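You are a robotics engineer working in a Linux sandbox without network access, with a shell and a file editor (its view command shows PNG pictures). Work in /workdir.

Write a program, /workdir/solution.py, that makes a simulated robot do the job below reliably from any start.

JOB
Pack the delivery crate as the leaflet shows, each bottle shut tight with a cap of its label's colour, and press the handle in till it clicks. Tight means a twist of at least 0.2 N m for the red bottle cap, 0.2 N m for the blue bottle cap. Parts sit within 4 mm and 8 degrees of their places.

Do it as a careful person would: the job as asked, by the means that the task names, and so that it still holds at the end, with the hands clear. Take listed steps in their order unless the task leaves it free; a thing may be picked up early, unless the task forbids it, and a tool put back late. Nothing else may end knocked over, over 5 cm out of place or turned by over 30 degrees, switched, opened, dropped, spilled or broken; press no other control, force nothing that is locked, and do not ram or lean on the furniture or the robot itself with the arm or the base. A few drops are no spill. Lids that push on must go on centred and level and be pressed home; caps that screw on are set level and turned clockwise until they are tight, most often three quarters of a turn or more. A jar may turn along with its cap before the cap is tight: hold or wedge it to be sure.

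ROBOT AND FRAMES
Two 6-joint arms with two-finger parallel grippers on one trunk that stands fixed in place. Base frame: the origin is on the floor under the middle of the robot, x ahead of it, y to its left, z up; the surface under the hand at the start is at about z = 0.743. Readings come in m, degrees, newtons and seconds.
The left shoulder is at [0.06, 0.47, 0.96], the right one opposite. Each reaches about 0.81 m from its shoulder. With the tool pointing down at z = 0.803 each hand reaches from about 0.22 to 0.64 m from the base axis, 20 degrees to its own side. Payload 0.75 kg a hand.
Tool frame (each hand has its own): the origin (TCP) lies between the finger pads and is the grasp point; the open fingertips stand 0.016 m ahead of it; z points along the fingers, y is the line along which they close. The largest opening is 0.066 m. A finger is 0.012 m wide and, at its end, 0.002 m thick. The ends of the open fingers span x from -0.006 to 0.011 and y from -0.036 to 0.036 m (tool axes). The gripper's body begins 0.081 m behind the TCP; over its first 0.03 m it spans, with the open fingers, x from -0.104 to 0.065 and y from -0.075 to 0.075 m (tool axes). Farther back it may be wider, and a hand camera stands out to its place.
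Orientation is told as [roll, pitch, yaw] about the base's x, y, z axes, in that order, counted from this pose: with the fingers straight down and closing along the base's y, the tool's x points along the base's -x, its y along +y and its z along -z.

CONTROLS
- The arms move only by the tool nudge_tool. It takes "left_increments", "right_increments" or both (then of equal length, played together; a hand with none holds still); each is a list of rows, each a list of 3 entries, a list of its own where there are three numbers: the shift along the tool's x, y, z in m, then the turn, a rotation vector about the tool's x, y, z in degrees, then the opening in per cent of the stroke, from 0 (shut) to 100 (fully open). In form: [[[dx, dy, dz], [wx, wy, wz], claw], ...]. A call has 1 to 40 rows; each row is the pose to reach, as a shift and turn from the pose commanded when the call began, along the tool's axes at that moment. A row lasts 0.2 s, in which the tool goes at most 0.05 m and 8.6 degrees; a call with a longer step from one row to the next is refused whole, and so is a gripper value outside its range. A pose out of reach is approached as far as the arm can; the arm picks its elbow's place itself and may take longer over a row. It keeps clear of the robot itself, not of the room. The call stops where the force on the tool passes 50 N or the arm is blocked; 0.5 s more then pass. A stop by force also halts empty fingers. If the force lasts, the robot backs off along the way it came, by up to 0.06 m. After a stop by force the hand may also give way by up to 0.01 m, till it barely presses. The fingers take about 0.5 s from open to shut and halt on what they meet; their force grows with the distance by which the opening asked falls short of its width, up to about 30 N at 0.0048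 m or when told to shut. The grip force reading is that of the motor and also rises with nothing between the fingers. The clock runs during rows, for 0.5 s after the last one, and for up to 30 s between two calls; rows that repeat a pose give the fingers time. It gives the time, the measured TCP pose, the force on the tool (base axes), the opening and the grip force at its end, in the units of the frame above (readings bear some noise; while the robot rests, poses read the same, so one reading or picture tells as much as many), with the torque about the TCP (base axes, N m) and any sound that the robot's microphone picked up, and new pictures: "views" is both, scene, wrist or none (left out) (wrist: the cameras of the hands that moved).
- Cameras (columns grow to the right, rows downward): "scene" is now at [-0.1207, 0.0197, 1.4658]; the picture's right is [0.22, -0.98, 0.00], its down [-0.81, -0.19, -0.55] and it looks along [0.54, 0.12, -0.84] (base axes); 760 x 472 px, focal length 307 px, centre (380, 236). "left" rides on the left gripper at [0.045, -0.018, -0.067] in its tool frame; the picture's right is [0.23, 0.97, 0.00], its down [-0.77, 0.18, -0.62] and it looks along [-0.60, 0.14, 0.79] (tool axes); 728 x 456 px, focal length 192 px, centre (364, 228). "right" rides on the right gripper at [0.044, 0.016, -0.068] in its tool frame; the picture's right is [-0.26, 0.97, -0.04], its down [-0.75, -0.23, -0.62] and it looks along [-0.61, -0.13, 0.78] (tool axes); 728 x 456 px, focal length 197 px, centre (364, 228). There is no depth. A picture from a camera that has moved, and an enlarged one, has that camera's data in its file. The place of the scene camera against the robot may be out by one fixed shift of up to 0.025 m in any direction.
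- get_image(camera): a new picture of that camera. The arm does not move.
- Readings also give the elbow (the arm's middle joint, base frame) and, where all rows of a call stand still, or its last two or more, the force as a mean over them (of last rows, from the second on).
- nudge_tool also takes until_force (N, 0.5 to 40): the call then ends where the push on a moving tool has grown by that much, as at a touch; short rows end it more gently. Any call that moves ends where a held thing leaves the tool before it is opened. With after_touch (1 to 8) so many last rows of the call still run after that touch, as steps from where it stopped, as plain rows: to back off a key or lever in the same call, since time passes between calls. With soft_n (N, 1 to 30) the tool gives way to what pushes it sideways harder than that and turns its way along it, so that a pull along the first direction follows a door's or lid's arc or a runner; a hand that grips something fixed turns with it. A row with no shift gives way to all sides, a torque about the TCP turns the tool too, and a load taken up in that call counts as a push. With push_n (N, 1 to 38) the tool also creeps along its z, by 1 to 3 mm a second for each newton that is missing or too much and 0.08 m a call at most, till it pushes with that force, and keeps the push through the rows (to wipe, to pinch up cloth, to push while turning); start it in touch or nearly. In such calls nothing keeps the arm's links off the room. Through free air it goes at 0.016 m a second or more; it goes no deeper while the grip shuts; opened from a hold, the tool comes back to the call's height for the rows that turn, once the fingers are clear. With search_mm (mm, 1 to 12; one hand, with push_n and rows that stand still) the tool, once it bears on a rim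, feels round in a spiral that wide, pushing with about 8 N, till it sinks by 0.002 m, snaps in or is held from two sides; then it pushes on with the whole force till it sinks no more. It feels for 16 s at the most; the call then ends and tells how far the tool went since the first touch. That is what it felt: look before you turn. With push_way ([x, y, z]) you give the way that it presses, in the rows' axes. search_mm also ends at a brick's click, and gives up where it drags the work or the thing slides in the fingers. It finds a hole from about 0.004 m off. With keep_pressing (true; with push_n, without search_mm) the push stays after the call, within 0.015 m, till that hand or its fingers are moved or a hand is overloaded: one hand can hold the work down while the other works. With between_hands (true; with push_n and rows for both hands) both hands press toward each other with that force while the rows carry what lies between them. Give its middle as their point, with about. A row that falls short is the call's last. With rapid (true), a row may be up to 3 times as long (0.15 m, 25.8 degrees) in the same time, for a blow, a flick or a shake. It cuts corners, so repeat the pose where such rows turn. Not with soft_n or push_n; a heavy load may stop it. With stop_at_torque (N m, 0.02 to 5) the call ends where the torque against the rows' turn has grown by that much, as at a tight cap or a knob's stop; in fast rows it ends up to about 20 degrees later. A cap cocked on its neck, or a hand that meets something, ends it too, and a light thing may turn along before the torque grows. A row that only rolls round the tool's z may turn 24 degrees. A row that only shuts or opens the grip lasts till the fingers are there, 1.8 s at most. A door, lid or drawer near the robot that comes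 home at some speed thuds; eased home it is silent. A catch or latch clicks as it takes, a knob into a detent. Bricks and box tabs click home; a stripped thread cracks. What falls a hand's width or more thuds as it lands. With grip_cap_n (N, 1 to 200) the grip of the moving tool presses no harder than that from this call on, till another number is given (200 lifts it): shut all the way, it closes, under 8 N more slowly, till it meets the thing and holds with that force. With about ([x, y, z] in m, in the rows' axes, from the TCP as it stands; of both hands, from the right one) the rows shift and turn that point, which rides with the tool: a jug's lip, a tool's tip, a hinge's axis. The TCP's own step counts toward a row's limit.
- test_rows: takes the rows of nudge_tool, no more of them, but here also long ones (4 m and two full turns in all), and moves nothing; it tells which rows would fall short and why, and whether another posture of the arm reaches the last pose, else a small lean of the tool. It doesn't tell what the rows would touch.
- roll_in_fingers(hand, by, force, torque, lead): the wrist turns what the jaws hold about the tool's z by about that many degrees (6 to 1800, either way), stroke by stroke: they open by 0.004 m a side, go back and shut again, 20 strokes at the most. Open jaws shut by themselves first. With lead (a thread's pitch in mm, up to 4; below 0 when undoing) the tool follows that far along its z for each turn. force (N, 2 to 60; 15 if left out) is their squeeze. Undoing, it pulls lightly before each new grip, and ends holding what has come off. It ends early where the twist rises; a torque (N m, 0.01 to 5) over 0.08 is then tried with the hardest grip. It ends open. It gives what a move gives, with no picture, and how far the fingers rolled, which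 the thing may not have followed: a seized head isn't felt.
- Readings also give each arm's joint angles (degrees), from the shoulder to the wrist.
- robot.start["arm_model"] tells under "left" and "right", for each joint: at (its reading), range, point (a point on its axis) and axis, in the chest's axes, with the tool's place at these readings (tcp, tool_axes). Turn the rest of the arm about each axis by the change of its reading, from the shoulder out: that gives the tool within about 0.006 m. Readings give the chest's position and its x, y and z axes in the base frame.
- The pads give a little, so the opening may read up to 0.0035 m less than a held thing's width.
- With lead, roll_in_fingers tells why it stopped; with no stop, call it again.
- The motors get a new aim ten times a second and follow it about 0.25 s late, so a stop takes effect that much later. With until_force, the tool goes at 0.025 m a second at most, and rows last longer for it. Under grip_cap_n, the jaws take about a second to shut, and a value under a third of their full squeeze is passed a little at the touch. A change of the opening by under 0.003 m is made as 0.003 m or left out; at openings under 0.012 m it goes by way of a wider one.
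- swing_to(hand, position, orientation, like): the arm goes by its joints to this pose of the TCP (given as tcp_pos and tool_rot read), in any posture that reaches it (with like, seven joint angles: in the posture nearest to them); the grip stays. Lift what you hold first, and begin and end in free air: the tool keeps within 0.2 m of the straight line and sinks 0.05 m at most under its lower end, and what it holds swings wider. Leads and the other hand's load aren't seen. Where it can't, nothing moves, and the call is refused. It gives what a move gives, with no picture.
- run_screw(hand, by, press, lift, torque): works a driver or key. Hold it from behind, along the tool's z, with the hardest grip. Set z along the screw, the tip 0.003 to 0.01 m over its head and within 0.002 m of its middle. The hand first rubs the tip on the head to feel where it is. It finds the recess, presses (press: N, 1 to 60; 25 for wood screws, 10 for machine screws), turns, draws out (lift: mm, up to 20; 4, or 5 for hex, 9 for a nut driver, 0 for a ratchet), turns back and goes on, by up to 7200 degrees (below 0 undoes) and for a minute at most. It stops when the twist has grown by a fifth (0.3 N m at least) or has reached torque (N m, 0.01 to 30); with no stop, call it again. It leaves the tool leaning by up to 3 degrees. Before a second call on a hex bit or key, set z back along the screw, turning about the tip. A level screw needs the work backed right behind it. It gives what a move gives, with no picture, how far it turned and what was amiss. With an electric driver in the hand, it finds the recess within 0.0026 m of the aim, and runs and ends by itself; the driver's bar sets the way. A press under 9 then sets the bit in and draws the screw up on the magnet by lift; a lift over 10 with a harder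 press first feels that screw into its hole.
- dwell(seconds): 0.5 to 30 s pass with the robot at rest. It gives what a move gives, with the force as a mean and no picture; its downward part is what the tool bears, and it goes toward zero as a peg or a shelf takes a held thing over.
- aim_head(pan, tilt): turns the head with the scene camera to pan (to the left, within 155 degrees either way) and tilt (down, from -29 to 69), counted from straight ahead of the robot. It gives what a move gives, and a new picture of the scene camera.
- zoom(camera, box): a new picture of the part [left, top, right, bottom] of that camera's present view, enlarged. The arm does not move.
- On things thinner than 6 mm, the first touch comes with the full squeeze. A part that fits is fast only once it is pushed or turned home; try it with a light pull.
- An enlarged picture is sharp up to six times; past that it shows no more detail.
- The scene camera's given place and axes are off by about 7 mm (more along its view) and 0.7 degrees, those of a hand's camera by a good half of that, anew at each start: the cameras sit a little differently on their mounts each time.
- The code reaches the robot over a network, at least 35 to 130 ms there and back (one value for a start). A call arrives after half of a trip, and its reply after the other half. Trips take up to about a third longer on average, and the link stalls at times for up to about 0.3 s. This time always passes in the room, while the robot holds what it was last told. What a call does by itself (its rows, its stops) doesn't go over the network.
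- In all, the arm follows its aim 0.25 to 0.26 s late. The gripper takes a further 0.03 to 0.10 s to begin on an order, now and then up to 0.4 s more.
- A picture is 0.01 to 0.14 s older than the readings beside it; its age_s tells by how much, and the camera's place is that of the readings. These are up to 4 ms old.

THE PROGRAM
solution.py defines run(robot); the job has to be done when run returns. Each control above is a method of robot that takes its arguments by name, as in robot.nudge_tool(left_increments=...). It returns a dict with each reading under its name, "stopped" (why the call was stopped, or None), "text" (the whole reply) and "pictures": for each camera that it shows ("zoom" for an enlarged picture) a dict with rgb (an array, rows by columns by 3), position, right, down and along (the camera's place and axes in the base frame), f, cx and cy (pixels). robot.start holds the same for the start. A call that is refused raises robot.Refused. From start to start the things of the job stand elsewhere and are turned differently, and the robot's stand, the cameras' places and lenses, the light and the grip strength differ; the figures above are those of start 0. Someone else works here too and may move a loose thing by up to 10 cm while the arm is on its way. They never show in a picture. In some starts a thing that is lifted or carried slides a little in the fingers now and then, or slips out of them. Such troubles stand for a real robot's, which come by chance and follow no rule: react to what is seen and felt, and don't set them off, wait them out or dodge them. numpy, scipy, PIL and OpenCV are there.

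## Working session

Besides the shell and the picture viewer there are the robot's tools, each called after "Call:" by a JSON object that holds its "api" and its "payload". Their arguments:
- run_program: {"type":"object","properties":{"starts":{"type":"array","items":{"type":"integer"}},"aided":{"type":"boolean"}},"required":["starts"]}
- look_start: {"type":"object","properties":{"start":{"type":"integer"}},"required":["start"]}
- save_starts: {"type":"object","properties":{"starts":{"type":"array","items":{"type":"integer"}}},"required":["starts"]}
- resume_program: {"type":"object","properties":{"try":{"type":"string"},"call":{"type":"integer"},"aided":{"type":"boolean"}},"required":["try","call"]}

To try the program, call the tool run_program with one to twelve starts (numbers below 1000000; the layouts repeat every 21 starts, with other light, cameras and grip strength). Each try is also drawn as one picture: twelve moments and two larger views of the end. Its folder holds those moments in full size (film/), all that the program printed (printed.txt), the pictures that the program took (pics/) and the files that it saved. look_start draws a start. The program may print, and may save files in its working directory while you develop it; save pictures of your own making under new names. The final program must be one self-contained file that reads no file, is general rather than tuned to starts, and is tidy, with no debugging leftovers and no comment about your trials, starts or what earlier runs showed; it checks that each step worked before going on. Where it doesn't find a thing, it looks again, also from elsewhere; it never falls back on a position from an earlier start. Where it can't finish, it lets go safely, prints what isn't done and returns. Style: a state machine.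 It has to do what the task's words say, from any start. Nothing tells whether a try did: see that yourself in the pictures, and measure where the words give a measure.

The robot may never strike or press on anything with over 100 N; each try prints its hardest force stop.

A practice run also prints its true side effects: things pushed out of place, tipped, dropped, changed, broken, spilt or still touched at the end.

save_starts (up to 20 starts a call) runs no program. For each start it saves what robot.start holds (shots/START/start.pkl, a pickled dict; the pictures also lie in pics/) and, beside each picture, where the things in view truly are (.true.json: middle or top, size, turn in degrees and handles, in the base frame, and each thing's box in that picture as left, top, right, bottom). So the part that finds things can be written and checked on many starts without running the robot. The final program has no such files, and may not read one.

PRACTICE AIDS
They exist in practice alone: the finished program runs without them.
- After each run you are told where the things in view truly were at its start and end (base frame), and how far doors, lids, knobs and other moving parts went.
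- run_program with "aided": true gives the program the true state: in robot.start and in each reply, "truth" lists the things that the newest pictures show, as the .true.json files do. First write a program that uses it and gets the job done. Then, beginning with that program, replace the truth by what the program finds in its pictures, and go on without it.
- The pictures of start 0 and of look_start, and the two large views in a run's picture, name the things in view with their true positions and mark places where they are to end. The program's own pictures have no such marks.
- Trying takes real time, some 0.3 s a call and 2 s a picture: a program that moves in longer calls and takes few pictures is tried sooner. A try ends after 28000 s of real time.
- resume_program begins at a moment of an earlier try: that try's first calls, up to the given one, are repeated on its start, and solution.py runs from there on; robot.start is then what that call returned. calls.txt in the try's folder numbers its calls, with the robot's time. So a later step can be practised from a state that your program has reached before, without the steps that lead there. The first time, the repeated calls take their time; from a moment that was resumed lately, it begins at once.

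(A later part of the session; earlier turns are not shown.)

```bash
cd /workdir && cat tools/scenes.py; sed -n 95,180p runs/065_start8400/calls.txt | awk '{printf "%s:%s:%s  ", $1,$2,substr($4,1,5)}'; echo; ls runs/065_start8400/pics | sed -n 150,170p; python3 tools/scenes.py tmp/s1.jpg 065_start8400 170 212 all
```

```text
# scenes.py out run t0 t1 [which]: the program's pictures between two robot times (which: scene = high camera only, all)
import sys,glob,cv2,json,numpy as np,os
out,run,t0,t1=sys.argv[1],sys.argv[2],float(sys.argv[3]),float(sys.argv[4]); which=(sys.argv[5:] or ['scene'])[0]
d=f'/workdir/runs/{run}'; fs=sorted(glob.glob(d+'/pics/*.png'),key=lambda f:int(os.path.basename(f).split('_')[0]))
calls=[l.split() for l in open(d+'/calls.txt')]
pc=[c for c in calls if c[3] in('zoom','get_image','aim_head')]
fs=[f for f in fs if not os.path.basename(f).startswith('000_')]
print(len(pc),len(fs)); ims=[]
for c,f in zip(pc[::-1],fs[::-1]):
    if t0<=float(c[1])<=t1 and (which=='all' or (json.load(open(f[:-3]+'json'))['position'][2]>1.35)==(which=='scene')):
        im=cv2.imread(f); s=320/im.shape[1]; im=cv2.resize(im,None,fx=s,fy=s,interpolation=cv2.INTER_AREA)
        im=cv2.copyMakeBorder(im,0,max(0,202-im.shape[0]),0,0,0)[:202]
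        cv2.putText(im,f'{c[0]} {c[1]}s',(3,14),0,0.5,(0,255,255),1); ims.insert(0,im)
while len(ims)%5: ims.append(np.zeros_like(ims[0]))
cv2.imwrite(out,np.vstack([np.hstack(ims[i:i+5]) for i in range(0,len(ims),5)]))
95:143.6:zoom  96:143.7:zoom  97:143.8:get_i  98:145.0:zoom  99:145.1:get_i  100:145.3:get_i  101:148.8:swing  102:151.2:nudge  103:152.3:dwell  104:152.3:zoom  105:152.4:zoom  106:152.5:get_i  107:155.2:nudge  108:156.4:nudge  109:157.5:nudge  110:158.6:dwell  111:158.7:zoom  112:158.7:zoom  113:158.8:get_i  114:164.2:nudge  115:165.2:dwell  116:165.3:zoom  117:165.3:zoom  118:165.4:get_i  119:167.3:nudge  120:168.4:nudge  121:170.8:nudge  122:171.8:dwell  123:171.9:zoom  124:172.0:zoom  125:172.1:get_i  126:174.4:nudge  127:175.7:nudge  128:177.1:nudge  129:178.4:nudge  130:179.4:nudge  131:180.4:dwell  132:180.5:zoom  133:180.6:zoom  134:180.6:get_i  135:182.3:nudge  136:183.5:nudge  137:185.1:nudge  138:186.1:dwell  139:186.2:zoom  140:186.2:zoom  141:186.3:get_i  142:187.3:zoom  143:187.3:get_i  144:187.6:get_i  145:187.8:zoom  146:190.7:swing  147:194.5:nudge  148:195.6:dwell  149:195.6:zoom  150:195.7:zoom  151:195.8:get_i  152:198.4:nudge  153:199.6:nudge  154:200.8:nudge  155:201.8:dwell  156:201.9:zoom  157:201.9:zoom  158:202.0:get_i  159:208.4:nudge  160:209.5:dwell  161:209.5:zoom  162:209.6:zoom  163:209.7:get_i  164:215.8:nudge  165:216.7:nudge  166:219.2:nudge  167:220.2:dwell  168:220.3:zoom  169:220.3:zoom  170:220.4:get_i  171:225.6:nudge  172:226.6:dwell  173:226.7:zoom  174:226.8:zoom  175:226.8:get_i  176:235.7:nudge  177:241.0:nudge  178:242.2:nudge  179:244.6:nudge  180:245.6:dwell  
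179_zoom.png
180_left.json
180_left.png
184_zoom.json
184_zoom.png
185_zoom.json
185_zoom.png
186_left.json
186_left.png
192_zoom.json
192_zoom.png
193_zoom.json
193_zoom.png
194_left.json
194_left.png
197_zoom.json
197_zoom.png
198_zoom.json
198_zoom.png
199_left.json
199_left.png
144 144
```

```bash
cd /workdir && cat src/arms.py
```

```text
# ---------------------------------------------------------------- the robot

STROKE = 0.066
PAD, TIP = np.array([[2.7, 0, 9], [2.7, 0, 16]]) * MM
JOINT_GIVE = np.array([0, 0.24, 0.272, 0.72, 0.72, 0]) * DEG
JOINT_FRICTION = np.array([0.23, 0.19, 0.27, 0.09, 0.14, 0.2]) * DEG
LOAD_FRICTION = np.array([0, 0.117, 0.112, 0, 0, 0]) * DEG
EASY_TORQUE, SHOULDER_TORQUE = 7.4, 8.2


class Setback(Exception):
    """A step did not go as planned."""


def line_between(A, B, stride, turn=5 * DEG):
    """Poses from A (left out) to B, no more than stride and turn apart."""
    step = step_to(A, B)
    count = math.ceil(max(norm(step[:3]) / stride, norm(step[3:]) / turn, 1))
    return [nudged(A, step * k / count) for k in range(1, count + 1)]


class Arm:
    """One arm: where its hand truly is, and moves that make up for the joints' give and friction."""

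    def __init__(self, rig, side, start):
        self.rig, self.side = rig, side
        self.shoulder = np.add(start["chest position"], start["arm_model"][side]["point"][1])
        self.linkage, self.trim = Linkage(self.shoulder), np.eye(4)
        self.load = self.load_width = self.commanded = None
        self.opening, self.press = STROKE, 0.0
        self.mount = self.told_mount = inverse(self.pose_in(start)) @ camera_pose(start["pictures"][side])
        inward = -np.sign(self.shoulder[1])
        self.home = joints_for(self.shoulder, pose(self.shoulder + (0.28, 0.08 * inward, 0.13), tool_axes(60 * DEG * inward, 42 * DEG)))
        self.read(start)

    def pose_in(self, reply):
        return tool_pose(reply[self.side + "_tcp_pos"], reply[self.side + "_tool_rot"])

    def read(self, reply):
        self.width, self.posture = reply[self.side + "_grip_width"], reply[self.side + "_joint angles"]
        self.force, self.moment = (np.array(reply[self.side + name]) for name in ("_ft_force", "_moment"))
        self.note_pose(self.pose_in(reply))

    def note_pose(self, reading):
        """New frames for the hand and its camera; earlier pictures keep the old ones."""
        self.q = joints_for(self.shoulder, reading)
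        self.hand = Frame(self.tool(self.q))
        self.eye = Frame(self.mount, self.hand)
        if self.load:
            self.load.parent = self.hand

    @property
    def twist(self):
        """The torque against a clockwise turn about the upright, as the wrist's last joint feels it."""
        along = forward(self.shoulder, self.q)[0][:3, 2]
        return self.moment @ along / along[2]

    @property
    def at_home(self):
        return np.abs(self.q - self.home).max() < 3 * DEG

    def tool(self, q):
        return self.linkage.tool(q) @ self.trim

    def joints(self, T):
        return self.linkage.joints(T @ inverse(self.trim))

    def reaches(self, T):
        return norm((self.tool(self.joints(T).clip(*JOINT_STOPS)) - T)[:3, 3]) < 2 * MM

    def gripper(self, hand, width):
        return ([Body(FINGERS[s], pose(Y * s * width / 2), hand) for s in (-1, 1)]
                + [Body(PALM, np.eye(4), hand), Body(LENS_HOUSING, self.mount, hand)])

    def limbs(self, q):
        _, axes, points = forward(self.linkage.base, q + self.linkage.errors[:6])
        ways = unit(points[2:4] - points[1:3])
        return [Body(LIMB, pose(joint, np.c_[np.cross(axes[1], way), axes[1], way])) for joint, way in zip(points[1:3], ways)]

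    def parts(self):
        return self.gripper(self.hand, self.width) + self.limbs(self.q)

    def torques(self, q, press=0.0):
        """What the joints bear at q, while the hand presses down with so many newtons."""
        T, axes, points = forward(self.shoulder, q)
        carried = (self.load.shape.mass * self.load.scale ** 3 if self.load else 0) - press / 9.81
        masses = ((1, 0.50, 0.3 * points[1] + 0.7 * points[2]), (2, 0.46, 0.38 * points[2] + 0.62 * points[3]),
                  (5, 0.47, points[3] + 0.095 * T[:3, 2]), (5, carried, apply(T, PAD)))
        return sum(9.81 * mass * (np.cross(Z, place - points) * axes).sum(1) * (np.arange(6) <= last)
                   for last, mass, place in masses)

    def aim(self, q, ways=0, press=0.0):
        """The pose to command so that joints which move those ways come to rest at q."""
        torque = self.torques(q, press)
        friction = JOINT_FRICTION + LOAD_FRICTION * np.abs(torque)
        return forward(self.shoulder, (q - JOINT_GIVE * torque + friction * ways).clip(*JOINT_STOPS))[0]

    def paced(self, path):
        """The path with more rows where the shoulder lifts near its limit, as it stalls there in haste."""
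        for a, b in zip([self.q] + path, path):
            stride = max(0.5, 1.5 * (SHOULDER_TORQUE - self.torques(a)[1])) * DEG
            yield from np.linspace(a, b, 1 + max(1, math.ceil((a[1] - b[1]) / stride)))[1:]

    def relax(self):
        """Command the pose where the arm is, so that it presses on nothing and its command is known."""
        aim = self.aim(self.q)
        self.rig.call("swing_to", hand=self.side, position=aim[:3, 3].tolist(), orientation=tool_angles(aim).tolist(),
                      like=list(self.posture))
        self.commanded, self.press = aim, 0.0

    def break_off(self, reason):
        """End a move that did not run as it was sent; what is commanded now is unknown."""
        self.commanded = None
        raise Setback(f"the {self.side} arm was stopped: {reason}")

    def send(self, aims):
        """Command these poses, a row each."""
        if self.commanded is None:
            self.relax()
        aims = [T for A, B in zip([self.commanded] + aims, aims) for T in line_between(A, B, 0.048, 8.3 * DEG)]
        for part in np.array_split(np.array(aims), math.ceil(len(aims) / 28)):
            steps = [step_to(np.eye(4), inverse(self.commanded) @ T) for T in part]
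            claw = float(np.clip(100 * self.opening / STROKE, 0, 100))
            rows = [[step[:3].round(6).tolist(), (step[3:] / DEG).round(4).tolist(), claw] for step in steps]
            reply = self.rig.call("nudge_tool", **{self.side + "_increments": rows})
            if reply["stopped"] or "out of reach" in reply["text"]:
                self.break_off(reply["stopped"] or "a row was out of reach")
            self.commanded = part[-1]

    def follow(self, path, press=0.0):
        """Go through these joint angles, a row each, while the downward push changes to press."""
        aims, ways, turning, path = [], np.zeros(6), self.q, list(self.paced(path))
        for k, q in enumerate(path, 1):
            moved = (np.abs(q - turning) > 0.06 * DEG) | ((q - turning) * ways > 0)
            ways, turning = np.where(moved, np.sign(q - turning), ways), np.where(moved, q, turning)
            aims.append(self.aim(q, ways, self.press + (press - self.press) * k / len(path)))
        self.press = press
        self.send(aims)
        if norm((self.hand.T - self.tool(path[-1]))[:3, 3]) > 0.03:
            self.break_off("the hand is far from where it was sent")

    def glide(self, *poses, speed=0.1, press=0.0):
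        """Move the hand along straight lines through these poses."""
        line = [T for A, B in zip((self.hand.T,) + poses, poses) for T in line_between(A, B, 0.2 * speed)]
        self.follow([self.joints(T) for T in line], press)

    def hover_at(self, T, speed):
        """Glide to a pose in free air. Where the hand comes to rest well beside it, later moves make up for that."""
        self.glide(T, speed=speed)
        miss = (self.hand.T - T)[:3, 3] * (1, 1, 0)
        self.commanded = shifted(self.commanded, unit(miss) * np.clip(norm(miss) - 1.2 * MM, 0, 2 * MM))

    def sweep(self, start, end, stride=0.035):
        """Joint angles from start (left out) to end, about a stride of the hand apart."""
        steps = [jacobian(self.shoulder, start + (end - start) * t) @ (end - start) for t in (0, 0.5, 1)]
        count = math.ceil(max(max(norm(step[:3]), 0.33 * norm(step[3:])) for step in steps) / stride + 1e-6)
        return [start + (end - start) * k / count for k in range(1, count + 1)]

    def swing(self, start, end, stride=0.035):
        """Like sweep, but the wrist rises plumb and the hand turns about the upright; None where the joints cannot."""
        A, B = self.tool(start), self.tool(end)
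        wrists = [apply(T, -HAND * Z) - self.shoulder for T in (A, B)]
        first, last = (np.array([math.hypot(x, y), math.atan2(y, x), z]) for x, y, z in wrists)
        _, _, z, w = Rotation.from_matrix(B[:3, :3] @ A[:3, :3].T).as_quat()
        rough = (end - start) @ (1, 0, 0, 0, 0, -1)
        turn = rough + wrap(2 * math.atan2(z, w) - rough)
        tip = rotvec(rot(-Z * turn) @ B[:3, :3] @ A[:3, :3].T)
        poses = []
        for share in np.linspace(0, 1, len(self.sweep(start, end, stride)) + 1):
            radius, heading, height = first + (last - first) * share
            R = rot(Z * turn * share) @ rot(tip * share) @ A[:3, :3]
            poses.append(pose(self.shoulder + rot(Z * heading) @ (radius, 0, height) + R[:, 2] * HAND, R))
        path = self.joints(np.array(poses))
        within = np.all((path > JOINT_LOW - 4 * DEG) & (path < JOINT_HIGH + 4 * DEG))
        return list(path[1:]) if within and np.abs(np.diff(path, axis=0)).max() < 12 * stride else None

    def set_jaws(self, opening):
        self.opening = opening
        if self.commanded is None:
            self.relax()
        self.send([self.commanded] * 2)
        return self.width

    def lean(self, force):
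        self.press = force
        self.send([self.aim(self.q, 0, force)] * 2)


class Rig:
    """The robot: its two arms and three cameras."""

    def __init__(self, robot):
        self.robot = robot
        self.left, self.right = self.arms = [Arm(self, side, robot.start) for side in ("left", "right")]
        self.platform = Body(PLATFORM, np.eye(4))
        self.lenses = dict(robot.start["pictures"])
        self.head = Frame(camera_pose(self.lenses["scene"]))
        self.gains = dict.fromkeys(self.lenses, np.ones(3))
        self.settled, self.clicked = True, False

    def call(self, control, **arguments):
        try:
            reply = getattr(self.robot, control)(**arguments)
        except self.robot.Refused as refusal:
            raise Setback(f"{control} was refused: {refusal}") from refusal
        self.settled = control not in ("nudge_tool", "swing_to", "aim_head")
        self.clicked |= any(sound in str(reply.get("heard")) for sound in ("snap", "click"))
        if "left_tcp_pos" in reply:
            for arm in self.arms:
                arm.read(reply)
        return reply

    def other(self, arm):
        return self.right if arm is self.left else self.left

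    def parts(self):
        return self.left.parts() + self.right.parts() + [self.platform]

    def aim_head(self, pan, tilt):
        self.lenses["scene"] = self.call("aim_head", pan=pan, tilt=tilt)["pictures"]["scene"]
        self.head = Frame(camera_pose(self.lenses["scene"]))

    def eye(self, arm):
        return arm.eye if arm else self.head

    def shoot(self, arm=None, box=None):
        """A new picture from an arm's camera, else the scene camera's; of a part of its view, if a box is given."""
        camera = arm.side if arm else "scene"
        if not self.settled:
            self.call("dwell", seconds=0.5)
        if box is None:
            data = self.call("get_image", camera=camera)["pictures"][camera]
        else:
            data = self.call("zoom", camera=camera, box=[int(v) for v in box])["pictures"]["zoom"]
        if arm:
            arm.note_pose(camera_pose(data) @ inverse(arm.told_mount))
        return Picture(data, self.eye(arm), self.gains[camera], self.parts())

    def balance(self, arm, table):
        camera = arm.side if arm else "scene"
        self.gains[camera] = self.gains[camera] * self.shoot(arm).colour_cast(table)

    def box_around(self, points, arm=None, most=6.0):
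        """The part of a camera's view that holds these points."""
        lens = self.lenses[arm.side if arm else "scene"]
        size, local = np.array(lens["rgb"].shape[1::-1]), apply(inverse(self.eye(arm).pose), points)
        pixels = np.clip(size / 2 + lens["f"] * local[:, :2] / np.maximum(local[:, 2:], 1e-3), 0, size)
        half = size / 2 * np.clip((np.ptp(pixels, axis=0) / size).max(), 1 / most, 1)
        middle = np.clip((pixels.min(0) + pixels.max(0)) / 2, half, size - half)
        return np.r_[middle - half, middle + half]
```

View /workdir/tmp/s1.jpg

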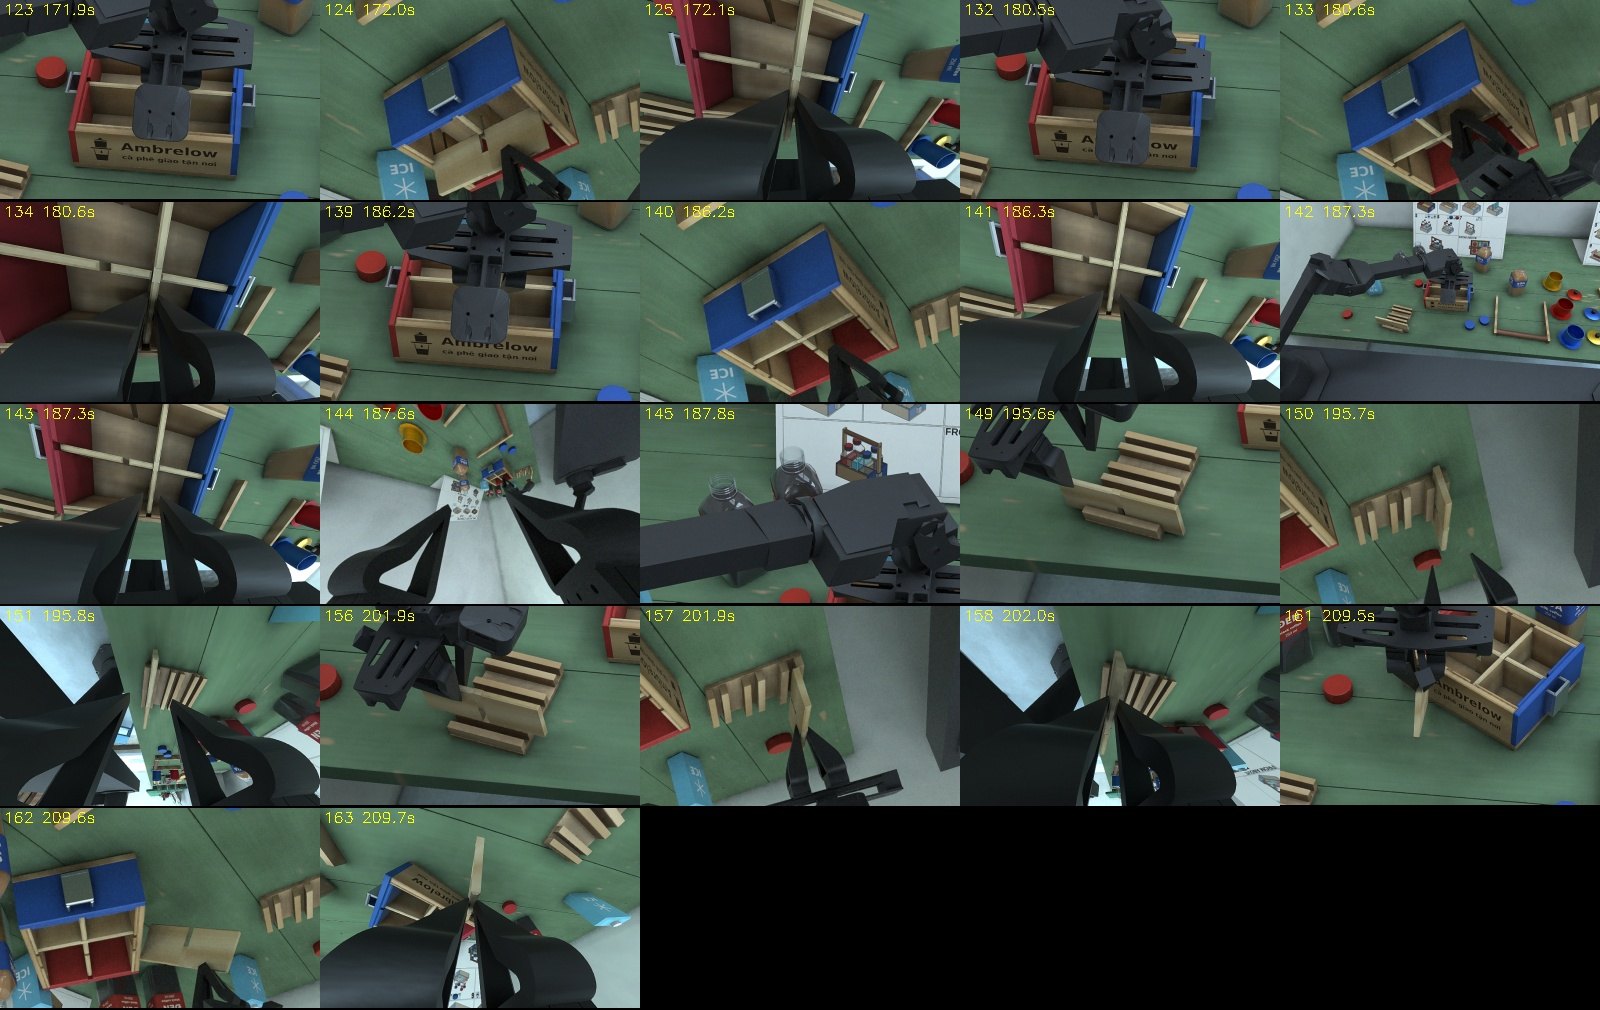

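```bash
cd /workdir && cat src/workplace.py
```

```text
# ---------------------------------------------------------------- the workplace

WORK_SPACE = np.array(list(itertools.product((0.19, 0.75), (-0.40, 0.55), (0.73, 0.88))))
# Where the left hand looks around (the right one mirrors it): x, y, z, heading and tilt.
LOOKOUTS = ((0.30, 0.42, 1.02, -35, 0), (0.44, 0.38, 1.00, -105, 0), (0.45, 0.14, 1.00, -140, 0),
            (0.40, 0.04, 1.02, -40, 35), (0.29, 0.06, 1.00, 55, 0), (0.24, 0.24, 1.00, -10, 12))
GROUND_GRID = np.stack(np.meshgrid(np.arange(0, 96), np.arange(-75, 76), indexing="ij"), axis=-1) * 0.01
UPRIGHT, ON_FACE, ON_SIDE = np.eye(3), rot(X * math.pi / 2), rot(Y * math.pi / 2)
LANDMARKS = {HANDLE: 1, ICE_PACK: 2, BOTTLE[BLUE]: 2, BOTTLE[RED]: 2, CAP[RED]: 2, CAP[BLUE]: 2}
SMALL_THINGS = ICE_PACK, *BOTTLE.values(), *CAP.values()
KIT = {CRATE: 1, **LANDMARKS, LONG_DIVIDER: 1, SHORT_DIVIDER: 2, STAND: 1}
LYING_TOLL = 6
HAND_SPREAD = loose(1.2 * MM, 0.25 * DEG)


class Workplace:
    """What stands where on the table, as the cameras tell it."""

    def __init__(self, rig):
        self.rig, self.table, self.crate, self.things = rig, Frame(pose(Z * 0.74)), None, []
        self.edge, self.top, self.ground, self.last_seen = None, None, None, {}
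        self.random = np.random.default_rng(0)

    def overview(self):
        """The scene camera's picture of the whole work space, and its four quarters enlarged."""
        box = self.rig.box_around(WORK_SPACE)
        size = (box[2:] - box[:2]) * 0.54
        corners = itertools.product(*zip(box[:2], box[2:] - size))
        return self.rig.shoot(box=box), [self.rig.shoot(box=np.r_[corner, corner + size]) for corner in corners]

    def tour(self, arm):
        """Take the hand from lookout to lookout, with a picture from each."""
        side = np.sign(arm.shoulder[1])
        for x, y, z, heading, tilt in LOOKOUTS:
            T = pose((x, y * side, z), tool_axes(heading * side * DEG, tilt * DEG))
            arm.follow(arm.sweep(arm.q, joints_for(arm.shoulder, T)))
            yield self.rig.shoot(arm), arm.q
        arm.follow(arm.sweep(arm.q, arm.home))

    def survey(self):
        """Find everything, and learn how the cameras and arms truly stand."""
        rig = self.rig
        rig.aim_head(5, 50)
        for arm in [None] + rig.arms:
            rig.balance(arm, self.table.T[2, 3])
        overview, tiles = self.overview()
        self.learn(overview, tiles, {arm: list(self.tour(arm)) for arm in rig.arms})

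    def learn(self, overview, tiles, tours):
        self.find_crate(overview, tiles)
        for shape in LANDMARKS:
            self.find(shape, overview, tiles, least=0.6)
        views = self.calibrate(tiles, tours)
        self.things = [t for t in self.things if t is self.crate or support(t, sharpest(views, t.middle), self.things)[0] > 0.4]
        for view in [overview] + views:
            for shape in KIT:
                self.find(shape, view, tiles + views)
        for thing in self.things[1:]:
            share = support(thing, sharpest(tiles + views, thing.middle), self.things)[0]
            if share < 0.75 or thing.shape in DIVIDERS:
                self.things.remove(thing)
                for view in [overview] + sharpest(views, thing.middle, 2) * (share < 0.75):
                    self.find(thing.shape, view, tiles + views, share)
                self.things += [thing] * (thing.shape in self.missing())
        for thing in self.things:
            self.proves_upended(thing, sharpest(tiles + views, thing.middle, 6))
        self.find_edge([overview] + views)
        self.map_ground([overview] + views)
        return views

    def find_crate(self, view, pictures):
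        crates = [crate for _, crate in hunt(CRATE, UPRIGHT, 1.0, self.table, view, pictures, [])[:3]]
        for crate in crates:
            fit(pictures, [crate], [Unknown(crate, sliding(0.01, 6 * DEG)), UnknownScale([crate], 0.05)], [], (8, 6, 4, 3, 2, 1))
        crates = [crate for crate in crates if support(crate, pictures, [])[0] > 0.5]
        if not crates:
            raise Setback("the crate is not in sight")
        self.crate = max(crates, key=lambda crate: support(crate, pictures, [])[0])
        self.things = [self.crate]

    def all_of(self, shape):
        return [thing for thing in self.things if thing.shape is shape]

    def missing(self):
        return [shape for shape, count in KIT.items() for _ in range(count - len(self.all_of(shape)))]

    def find(self, shape, view, pictures, least=0.45):
        """Add the missing things of a shape that the view leads to."""
        while shape in self.missing():
            found = hunt(shape, ON_FACE if shape is HANDLE else UPRIGHT, self.crate.scale, self.table, view, pictures, self.things)
            found = [(share, body) for share, body in found if share > least and self.has_room(body)]
            if not found:
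                return
            self.things.append(max(found, key=lambda item: item[0])[1])

    def glance(self):
        """A picture from each camera, where it is."""
        return [self.rig.shoot(box=self.rig.box_around(WORK_SPACE))] + [self.steadied(self.rig.shoot(arm)) for arm in self.rig.arms]

    def take_stock(self, views):
        """Check that the things on the table stand where they stood, and strike off those that are gone."""
        for thing in [thing for thing in self.things if thing.parent is self.table]:
            share, length = support(thing, views, self.things)
            if length > 20 and share < 0.55:
                closer = [self.close_up(None, thing)] + sharpest([view for view in views if view.eye.parent], thing.middle, 3)
                if thing is self.crate:
                    self.track_crate(closer)
                elif self.refit(thing, sliding(4 * MM, 5 * DEG), closer) < 0.4 and support(thing, closer, self.things)[1] > 30:
                    self.lose(thing)

    def lose(self, thing):
        self.last_seen[thing.shape] = thing.middle
        self.things.remove(thing)

    def track_crate(self, pictures):
        """Follow the crate if it has been pushed or turned."""
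        for spread in (sliding(5 * MM, 4 * DEG), sliding(0.02, 8 * DEG)):
            share, length = support(self.crate, pictures, self.things)
            if length > 100 and share < 0.5:
                self.refit(self.crate, spread, pictures)

    def search(self, effort):
        """Seek the missing things: at first from where the cameras are, with more effort from the lookouts and less strictly."""
        overview, tiles = self.overview()
        tours = [self.tour(arm) if effort % 2 else [(self.rig.shoot(arm), arm.q)] for arm in self.rig.arms]
        views = [self.steadied(view) for tour in tours for view, _ in tour]
        self.take_stock(tiles + views)
        missing = self.missing()
        for shape in missing:
            self.rummage(shape, tiles + views, 0.4 + 0.23 * 0.6 ** effort)
        if effort % 2 and self.missing() != missing:
            self.map_ground([overview] + views)

    def leads(self, shape, clues):
        """Some spots where a shape's colour shows unaccounted for, those near where it was last seen first."""
        heights = self.table.T[2, 3] + np.array([4, 12, 25, 40, 60, 80, 100, 120, 145]) * MM
        grid = np.array([(x, y, z) for x, y in GROUND_GRID[ndimage.binary_closing(self.top, iterations=6)] for z in heights])
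        votes = np.array([clue.at(grid, shape.colour) for clue in clues])
        promise = votes.sum(0) / (np.count_nonzero(votes, axis=0) + 2) * np.where(self.above_ground(grid) > 0, 1, 0.3)
        if shape in self.last_seen:
            promise *= 0.25 + 0.75 * np.exp(-((grid - self.last_seen[shape]) ** 2).sum(1) / 0.2 ** 2)
        while promise.max() > 0.08:
            near = np.linalg.norm(grid - grid[promise.argmax()], axis=1) < 0.015 + min(0.04, shape.radius)
            yield np.average(grid[near], 0, np.maximum(promise[near], 0) ** 3)
            promise[near] = 0

    def rummage(self, shape, pictures, least):
        """Add a thing that may have fallen any way."""
        def tried(T, flat):
            body = Body(shape, inverse(self.table.T) @ T, self.table, self.crate.scale)
            return self.settle(body, witnesses[-5:], flat), body

        clues, found = {picture: Clues(picture, shape, self.things) for picture in pictures}, [(least, None)]
        for spot in itertools.islice(self.leads(shape, clues.values()), 5):
            witnesses, trials = sharpest(pictures, spot, 7), []
            for rest in (UPRIGHT, ON_FACE, ON_SIDE, None, None) * (len(witnesses) > 1):
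                T = tumble(shape, self.crate.scale, rest, self.table.T[2, 3], spot, [clues[p] for p in witnesses], self.things, self.random)
                trials += [tried(T @ upright(0, 0, 0, turn), rest is not None) for turn in (0, math.pi / 4)[:1 + (shape.symmetry == 4)]]
            for k in range(8 * bool(trials)):
                trials.sort(key=lambda trial: -trial[0])
                if 0.35 < trials[0][0] < 0.68:
                    body, step = trials[k % 2][1], self.random.normal(size=6) * loose(7 * MM, 8 * DEG)
                    trials.append(tried(nudged(pose(body.middle), step) @ shifted(body.pose, -body.middle), False))
            found = sorted(found + trials, key=lambda trial: -trial[0])
            if found[0][0] > max(least, 0.62):
                break
        self.things += filter(None, found[0][1:])

    def settle(self, body, pictures, flat=True):
        """Fit a body that was just found, whichever end up suits the pictures better. Gives how likely it is to lie so."""
        spread, trials = sliding(4 * MM, 6 * DEG, 2 * MM) if flat else loose(4 * MM, 6 * DEG), []
        for _ in range(2):
            seek(body, spread * loose(1.7, 1), pictures, [body], self.things, 600, body.middle)
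            fit(pictures, [body], [Unknown(body, spread, body.middle)], self.things, (4, 3, 2, 1), 200)
            share, length = support(body, pictures, self.things)
            trials.append((share * length / (length + 15), right_way_up(body, pictures, self.things), body.T))
            body.turn_over()
        share, _, body.T = max(trials, key=lambda trial: trial[abs(trials[0][0] - trials[1][0]) < 0.1])
        height, core = body.skin[:, 2].min() - self.table.T[2, 3], body.point(body.shape.core)
        gap = min(min(body.gap(thing), 3 * thing.distance(core).min()) for thing in self.things)
        afloat, buried = min(gap, height if flat else gap) > 5 * MM, self.above_ground(body.middle[None])[0] < 0
        return share - 0.05 * (not flat) - 0.15 * (afloat or buried) + 20 * min(0, height + 3 * MM, gap + 4 * MM)

    def proves_upended(self, thing, pictures):
        """Weigh which way up a thing is, if its outline is much the same both ways. Tells whether it had to be turned over."""
        if thing.shape in (HANDLE, ICE_PACK, *DIVIDERS, *CAP.values()):
            thing.assurance += right_way_up(thing, pictures, self.things)
        upended = thing.assurance < -0.6
        if upended:
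            thing.turn_over()
        return upended

    def steadied(self, view):
        """A hand's view, with the hand fitted to the things that it shows."""
        things = [thing for thing in self.things if thing.rides_on(self.table)]
        fit([view], things, [Unknown(view.eye.parent, HAND_SPREAD)], self.things, (4, 2, 1), 100)
        return view

    def has_room(self, body):
        return not any(body.overlaps(thing) for thing in self.things if {thing.shape, body.shape} - set(DIVIDERS) != {STAND})

    def locate_camera(self, arm, views):
        """Find the hand camera's place from the fingers, which alone stay sharp in a blend of its views."""
        blend = {**self.rig.lenses[arm.side], "rgb": np.mean([view.rgb / view.level for view in views], axis=0) * 130}
        picture, fingers = Picture(blend, arm.eye, 1, []), arm.parts()[:2]
        seek(arm.eye, loose(3 * MM, 0), [picture], fingers, fingers)
        fit([picture], fingers, [Unknown(arm.eye, loose(4 * MM, 0.2 * DEG))], fingers, (4, 2, 1, 1))
        arm.mount = arm.eye.T
        for view in views:
            view.eye.T = arm.mount

    def agreement(self, picture):
        outlines = [Outline(thing, picture, self.things, 150) for thing in self.things]
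        return sum(o.agreement() * o.length for o in outlines) / (sum(o.length for o in outlines) + 20)

    def align(self, view):
        """Move a view's hand till the things lie where the view shows them; tells whether they do."""
        hand, start = view.eye.parent, view.eye.parent.T
        for shift, count in ((0.012, 1200), (0.02, 4000)):
            hand.T = start
            seek(hand, loose(shift, 3 * DEG), [view], self.things, self.things, count, apply(start, -HAND * Z))
            fit([view], self.things, [Unknown(hand, loose(0.015, 3 * DEG))], self.things, (6, 4, 2, 1), 150)
            if self.agreement(view) > 0.5:
                return True
        return False

    def calibrate(self, tiles, tours):
        """Fit the arms' errors, the scene camera, the table and the things to all views at once."""
        rig, views, linkages, offsets = self.rig, [], [], []
        for arm, tour in tours.items():
            self.locate_camera(arm, [view for view, _ in tour])
            tour = [(view, q) for view, q in tour if self.align(view)]
            if len(tour) < 3:
                raise Setback(f"the {arm.side} hand's views do not match the scene")
            views += [view for view, _ in tour]
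            linkages.append(UnknownLinkage(arm.linkage, [(view.eye.parent, q) for view, q in tour]))
            offsets += [apply(arm.tool(q), -HAND * Z) - apply(view.eye.parent.T, -HAND * Z) for view, q in tour]
        for frame in [rig.head, self.table] + [view.eye.parent for view in views]:
            frame.T = shifted(frame.T, np.median(offsets, axis=0))
        for linkage in linkages:
            linkage.follow_hands()
        wobbles = [Unknown(view.eye, loose(0.4 * MM, 0.1 * DEG)) for view in views]
        for reaches in ((8, 6, 4), (3, 2, 1, 1)):
            unknowns = [Unknown(rig.head, loose(0.015, 1 * DEG)), Unknown(self.table, np.r_[0.01 * Z, 0, 0, 0]),
                        UnknownScale(self.things, 0.02)] + [Unknown(thing, sliding(5 * MM, 3 * DEG)) for thing in self.things]
            fit(tiles + views, self.things, unknowns + linkages + wobbles, self.things, reaches, 120)
        for arm in rig.arms:
            arm.hand.T = arm.tool(arm.q)
        return views

    def open_to(self, view, places, height=0.0):
        """Which of these places, so high over the table, a view looks down on unhindered; and their pixels."""
        points = np.c_[places, np.full(len(places), self.table.T[2, 3] + height)]
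        eye, (pixels, depth) = view.eye.pose[:3, 3], view.project(points)
        rows = np.flatnonzero(view.contains(pixels) & (depth > 0.05) & (unit(points - eye)[:, 2] < -0.3))
        rows = rows[cast(eye, points[rows] - eye, self.things + view.robot_parts)[1] < 0]
        return rows, pixels[rows]

    def find_edge(self, views):
        """Find the table's near edge: the line before all things at which the most views step from its green to another shade."""
        places = np.array(list(itertools.product(np.arange(0.05, 0.5, 0.004), np.arange(-0.5, 0.5, 0.02))))
        votes, feet = np.zeros(len(places)), np.vstack([thing.skin[:, :2] for thing in self.things])
        for view in views:
            rows, pixels = self.open_to(view, places)
            near, far = (view.project(view.on_level(pixels, self.table.T[2, 3]) + X * side * 5 * MM)[0] for side in (-1, 1))
            step = np.abs(np.log((view.sample(near) + 5) / (view.sample(far) + 5))).max(1)
            votes[rows] += (view.outside_of(GREEN, far) < 0) * np.minimum(step, 0.3)
        lines = []
        for inward in (rot(Z * angle * DEG)[:2, 0] for angle in np.arange(-40, 40, 0.5)):
            offsets = (feet @ inward).min() - np.arange(-0.02, 0.2, 0.002)
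            scores = np.exp(-((places @ inward - offsets[:, None]) / (5 * MM)) ** 2) @ votes
            lines.append((scores.max(), *inward, offsets[scores.argmax()]))
        self.edge = np.array(max(lines)[1:])

    def inside_edge(self, points):
        """How far these lie beyond the table's near edge."""
        return points[..., :2] @ self.edge[:2] - self.edge[2]

    def map_ground(self, views):
        """Note how high the strange things reach: those that hide the table and are no part of the kit."""
        def sights(places, height):
            green, strange = np.zeros((2, len(places)), int)
            for view in views:
                rows, pixels = self.open_to(view, places, height)
                off_green = view.outside_of(GREEN, pixels)
                green[rows] += off_green < -1
                strange[rows] += off_green > 1
            return green, strange

        places = GROUND_GRID.reshape(-1, 2)
        green, strange = sights(places, 0)
        beyond_edge = self.inside_edge(places) > 0
        self.top = ndimage.binary_fill_holes(ndimage.binary_opening(((green > 0) & beyond_edge).reshape(GROUND_GRID.shape[:2])))
        covered = np.flatnonzero((strange > 4 * green) & (beyond_edge | (np.abs(places[:, 1]) > 0.58)))
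        heights = np.zeros(len(places))
        for height in np.arange(0.015, 0.3, 0.015):
            heights[covered] = height
            green, strange = sights(places[covered], height)
            covered = covered[strange > 6 * green]
        self.ground = ndimage.grey_opening(heights.reshape(self.top.shape), 3)

    def cells(self, points):
        return np.round((points[..., :2] - GROUND_GRID[0, 0]) / 0.01).astype(np.int32).clip(0, np.array(self.ground.shape, np.int32) - 1)

    def above_ground(self, points):
        return points[:, 2] - self.table.T[2, 3] - self.ground[tuple(self.cells(points).T)]

    def free_spots(self, thing, point, around, count=150):
        """Frames for a thing on the table, lying as now or upright, with a point of it around there; and their tolls."""
        taken = np.uint8(~self.top | (self.ground > 0) | (GROUND_GRID[..., 0] < 0.2))
        for other in self.things:
            if other is not thing:
                cv2.fillConvexPoly(taken, cv2.convexHull(self.cells(other.skin)[:, ::-1].copy()), 1)
        room, random = ndimage.distance_transform_edt(1 - taken) * 0.01, np.random.default_rng(0)
        rests, spots, tolls = [self.laid_down(thing)], [], []
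        rests += [pose(Z * self.table.T[2, 3])] * (thing.shape in SMALL_THINGS and lean_of(rests[0]) > 1)
        for k, rest in enumerate(rests, 1):
            rest = shifted(rest, -apply(rest, point * thing.scale) * (1, 1, 0))
            for x, y, yaw in random.normal((*around, 0), (0.09, 0.1, 9), (8000, 3)):
                T = upright(x, y, 0, yaw) @ rest
                gap = room[tuple(self.cells(apply(T, thing.shape.skin[::3] * thing.scale)).T)].min()
                if gap > 0.015 and len(spots) < k * count:
                    spots.append(Frame(inverse(self.table.T) @ T, self.table))
                    tolls.append(3 * math.exp(-gap / 0.025) + LYING_TOLL * (k < len(rests)))
        return spots, np.array(tolls)

    def strays(self):
        """The loose things that lie in or over the crate."""
        def is_over(thing):
            return (np.abs(apply(inverse(self.crate.pose), thing.skin)[:, :2]) < np.array([78, 61]) * MM * thing.scale).all(1).any()

        return [thing for thing in self.things if thing.parent is self.table and thing.shape not in (CRATE, STAND) and is_over(thing)]

    def crate_shifts(self):
        """The free frames near the crate's own in which it stays within easy reach."""
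        def remoteness(body):
            return min(norm((body.middle - arm.shoulder)[:2]) for arm in self.rig.arms)

        shifts = [rot(Z * heading * DEG) @ X * distance * MM for heading in range(0, 360, 15) for distance in range(10, 41, 10)]
        spots = [Body(CRATE, shifted(self.crate.T, shift), self.table, self.crate.scale) for shift in shifts]
        return [spot for spot in spots if remoteness(spot) < max(0.57, remoteness(self.crate)) and self.above_ground(spot.skin).min() > -MM
                and min(spot.gap(thing) for thing in self.obstacles() if not thing.rides_on(self.crate)) > 8 * MM]

    def laid_down(self, thing):
        """The nearest pose in which a thing rests flat on the table."""
        T = thing.pose
        k = np.abs(T[2, :3]).argmax()
        up = T[:3, k] * np.sign(T[2, k])
        R = rot(unit(np.cross(up, Z)) * math.acos(min(1.0, up[2]))) @ T[:3, :3]
        x, y, _ = thing.middle - R @ thing.shape.middle * thing.scale
        return pose((x, y, self.table.T[2, 3] - (thing.shape.corners @ R[2]).min() * thing.scale), R)

    def clearance(self, movers, obstacles, far=0.02):
        """The least gap between some bodies and the obstacles or the ground."""
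        gaps = [self.above_ground(mover.skin).min() for mover in movers]
        middles, radii = np.array([o.middle for o in obstacles]), np.array([o.radius for o in obstacles])
        for mover in movers if min(gaps) > 0 else ():
            near = np.linalg.norm(middles - mover.middle, axis=1) < radii + mover.radius + far
            gaps += [mover.gap(obstacle, far) for obstacle in itertools.compress(obstacles, near)]
        return min(gaps + [far])

    def obstacles(self, *ignored):
        return [thing for thing in self.things if thing not in ignored] + [self.rig.platform]

    def close_up(self, watcher, *things):
        points = np.vstack([thing.point(thing.shape.corners) + 0.02 * way for thing in things for way in (X, -X, Y, -Y)])
        return self.rig.shoot(watcher, self.rig.box_around(points, watcher))

    def look(self, arm, *things):
        """Pictures from the two other cameras, enlarged on these things, and from the hand's own."""
        return [self.close_up(watcher, *things) for watcher in (None, self.rig.other(arm))] + [self.rig.shoot(arm)]

    def freedom(self, thing, spread):
        """A spread in base axes and its pivot; that of a held thing is given in its hand's axes, about the pads."""
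        for arm in self.rig.arms:
            if thing is arm.load:
                return np.kron(np.eye(2), arm.hand.T[:3, :3]) * spread, apply(arm.hand.T, PAD)
        return np.diag(spread), thing.middle

    def refit(self, thing, spread, pictures):
        """Fit a thing to the pictures, seeking it farther around if need be. Gives how well they bear it out."""
        def rated(handicap):
            share, length = support(thing, pictures, self.things)
            return share - handicap * (1 + 60 / (length + 1)), share, thing.T

        def fitted(start, handicap):
            for reaches in ((4, 2, 1, 1), (1.5, 1, 1)):
                thing.T = start
                fit(pictures, [thing], [Unknown(thing, *self.freedom(thing, spread))], self.things, reaches, 250)
                yield rated(handicap)

        trials = [rated(0.01), *fitted(thing.T, 0)]
        for doubtful, width in ((0.75, 2.5), (0.5, 5)):
            if max(share for _, share, _ in trials) < doubtful:
                thing.T = trials[0][2]
                wide, pivot = self.freedom(thing, width * spread)
                seek(thing, wide, pictures, [thing], self.things, round(320 * width), pivot)
                trials += [trial for trial in fitted(thing.T, 0.032 * width) if trial[1] > 0.52]
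        _, share, thing.T = max(trials, key=lambda trial: trial[0])
        return share

    def sight(self, arm, thing, spread, *beside):
        """Look at a thing: fit the hands to the things around it, then the thing itself. Gives how well it shows."""
        def borne_out(bodies):
            return sum(math.prod(support(body, pictures, self.things)) for body in bodies)

        def fit_with_hands(bodies, unknowns, reaches, witnesses):
            """A fit that is taken back where it suits the witnesses less, or puts a hand farther off than its joints can err."""
            before, least = [(unknown, unknown.value) for unknown in hands + unknowns], 0.85 * borne_out(witnesses)
            fit(pictures, bodies, hands + unknowns, self.things, reaches, 200)
            if max(norm(hand.value) for hand in hands) > 5 or borne_out(witnesses) < least:
                for unknown, value in before:
                    unknown.set(value)

        pictures = self.look(arm, thing, *beside)
        if beside:
            self.track_crate(pictures[:2])
        around = [other for other in self.things if other is not thing and other.rides_on(self.table) and other.shape not in DIVIDERS]
        around = sorted(around, key=lambda other: norm(other.middle - thing.middle) - 2 * other.radius)[:6]
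        hands = [Unknown(picture.eye.parent, HAND_SPREAD) for picture in pictures if picture.eye.parent]
        places = [Unknown(other, sliding(2 * MM, 1 * DEG) if other in beside else sliding(0.4 * MM, 0.4 * DEG))
                  for other in around if other.parent is self.table]
        fit_with_hands(around, places, (4, 2, 1), around)
        if self.refit(thing, spread, pictures) > 0.45:
            fit_with_hands(around + [thing], places + [Unknown(thing, *self.freedom(thing, 0.5 * spread))], (2, 1.5, 1), [thing])
        arm.trim = inverse(arm.linkage.tool(arm.q)) @ arm.hand.T
        share = support(thing, pictures, self.things)[0]
        if share > 0.5 and not thing.rides_on(self.crate) and self.proves_upended(thing, pictures):
            raise Setback(f"the {thing.shape.name} is the other way up")
        return share
```

```bash
cd /workdir && awk '$1>=1000 && $1<=1255 {printf "%s:%s:%s ", $1,$2,substr($4,1,1)}' runs/065_start8416/calls.txt | tr ' ' '\n' | grep -v ':z' | tr '\n' ' '
```

```text
1000:1125.3:n 1001:1126.5:n 1002:1127.6:d 1004:1127.8:g 1005:1128.1:g 1006:1129.7:s 1007:1132.7:n 1008:1133.8:d 1011:1134.1:g 1012:1136.9:n 1013:1137.8:n 1014:1140.9:n 1015:1142.1:n 1016:1143.2:d 1018:1143.4:g 1019:1143.6:g 1025:1144.5:g 1026:1144.6:g 1028:1149.4:g 1029:1149.7:g 1030:1154.2:s 1031:1157.7:n 1032:1158.8:d 1035:1159.1:g 1036:1161.9:n 1037:1163.1:n 1038:1164.4:n 1039:1165.5:d 1042:1165.8:g 1043:1170.2:n 1044:1171.3:d 1047:1171.6:g 1048:1174.2:n 1049:1179.4:n 1050:1180.2:n 1051:1181.4:n 1052:1183.0:n 1053:1184.0:d 1056:1184.3:g 1058:1185.5:g 1059:1185.8:g 1062:1195.1:n 1063:1196.4:n 1064:1197.5:d 1070:1198.1:g 1071:1198.2:g 1078:1224.7:n 1079:1225.8:d 1080:1225.9:g 1081:1229.1:n 1082:1230.2:d 1083:1230.3:g 1084:1232.6:n 1085:1233.7:d 1086:1233.8:g 1087:1238.4:n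 1088:1239.5:d 1089:1239.6:g 1090:1243.9:n 1091:1245.0:d 1092:1245.1:g 1093:1248.4:n 1094:1249.5:d 1095:1249.6:g 1096:1253.7:n 1097:1256.2:n 1098:1257.3:d 1099:1257.4:g 1100:1260.7:n 1101:1261.8:d 1102:1261.9:g 1103:1264.3:n 1104:1265.4:d 1105:1265.5:g 1106:1270.2:n 1107:1271.2:d 1108:1271.3:g 1109:1275.8:n 1110:1276.9:d 1111:1277.0:g 1112:1280.1:n 1113:1281.2:d 1114:1281.2:g 1115:1285.2:n 1116:1286.5:d 1119:1316.8:g 1120:1317.0:g 1122:1329.2:s 1123:1335.1:n 1124:1336.1:d 1127:1336.4:g 1128:1339.5:n 1129:1340.7:n 1130:1341.9:n 1131:1343.0:d 1134:1343.2:g 1135:1348.8:n 1136:1352.6:n 1137:1353.7:d 1140:1354.0:g 1141:1360.0:n 1142:1361.0:n 1143:1363.0:n 1144:1364.0:d 1147:1364.3:g 1148:1370.5:n 1149:1371.6:d 1152:1372.0:g 1153:1377.7:n 1154:1378.7:n 1155:1380.7:n 1156:1381.8:d 1159:1382.1:g 1160:1388.5:n 1161:1389.6:d 1164:1389.9:g 1165:1397.0:n 1166:1398.4:n 1167:1401.0:n 1168:1402.0:d 1171:1402.3:g 1172:1408.7:n 1173:1409.8:d 1176:1410.1:g 1177:1416.6:n 1178:1417.8:n 1179:1420.4:n 1180:1421.5:d 1183:1421.8:g 1184:1428.6:n 1185:1429.7:d 1188:1430.0:g 1189:1436.0:n 1190:1437.1:n 1191:1439.3:n 1192:1440.4:d 1195:1440.7:g 1196:1446.9:n 1197:1447.9:d 1200:1448.2:g 1201:1454.5:n 1202:1455.7:n 1203:1458.0:n 1204:1459.0:d 1207:1459.5:g 1208:1465.8:n 1209:1466.9:d 1212:1467.2:g 1213:1473.2:n 1214:1474.4:n 1215:1476.6:n 1216:1477.7:d 1219:1478.0:g 1220:1484.3:n 1221:1485.3:n 1222:1486.3:d 1225:1486.6:g 1226:1489.5:n 1227:1490.5:d 1230:1490.9:g 1231:1493.8:n 1232:1494.9:d 1235:1495.2:g 1236:1498.1:n 1237:1499.2:d 1240:1499.5:g 1241:1502.2:n 1242:1503.3:d 1245:1503.6:g 1246:1506.5:n 1247:1507.6:d 1250:1507.9:g 1251:1510.5:n 1252:1511.5:n 1253:1512.3:n 1254:1513.3:n 1255:1514.9:n 
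```

```bash
cd /workdir && python3 tools/scenes.py tmp/s2.jpg 065_start8416 1158 1199 all
```

```text
562 562
```

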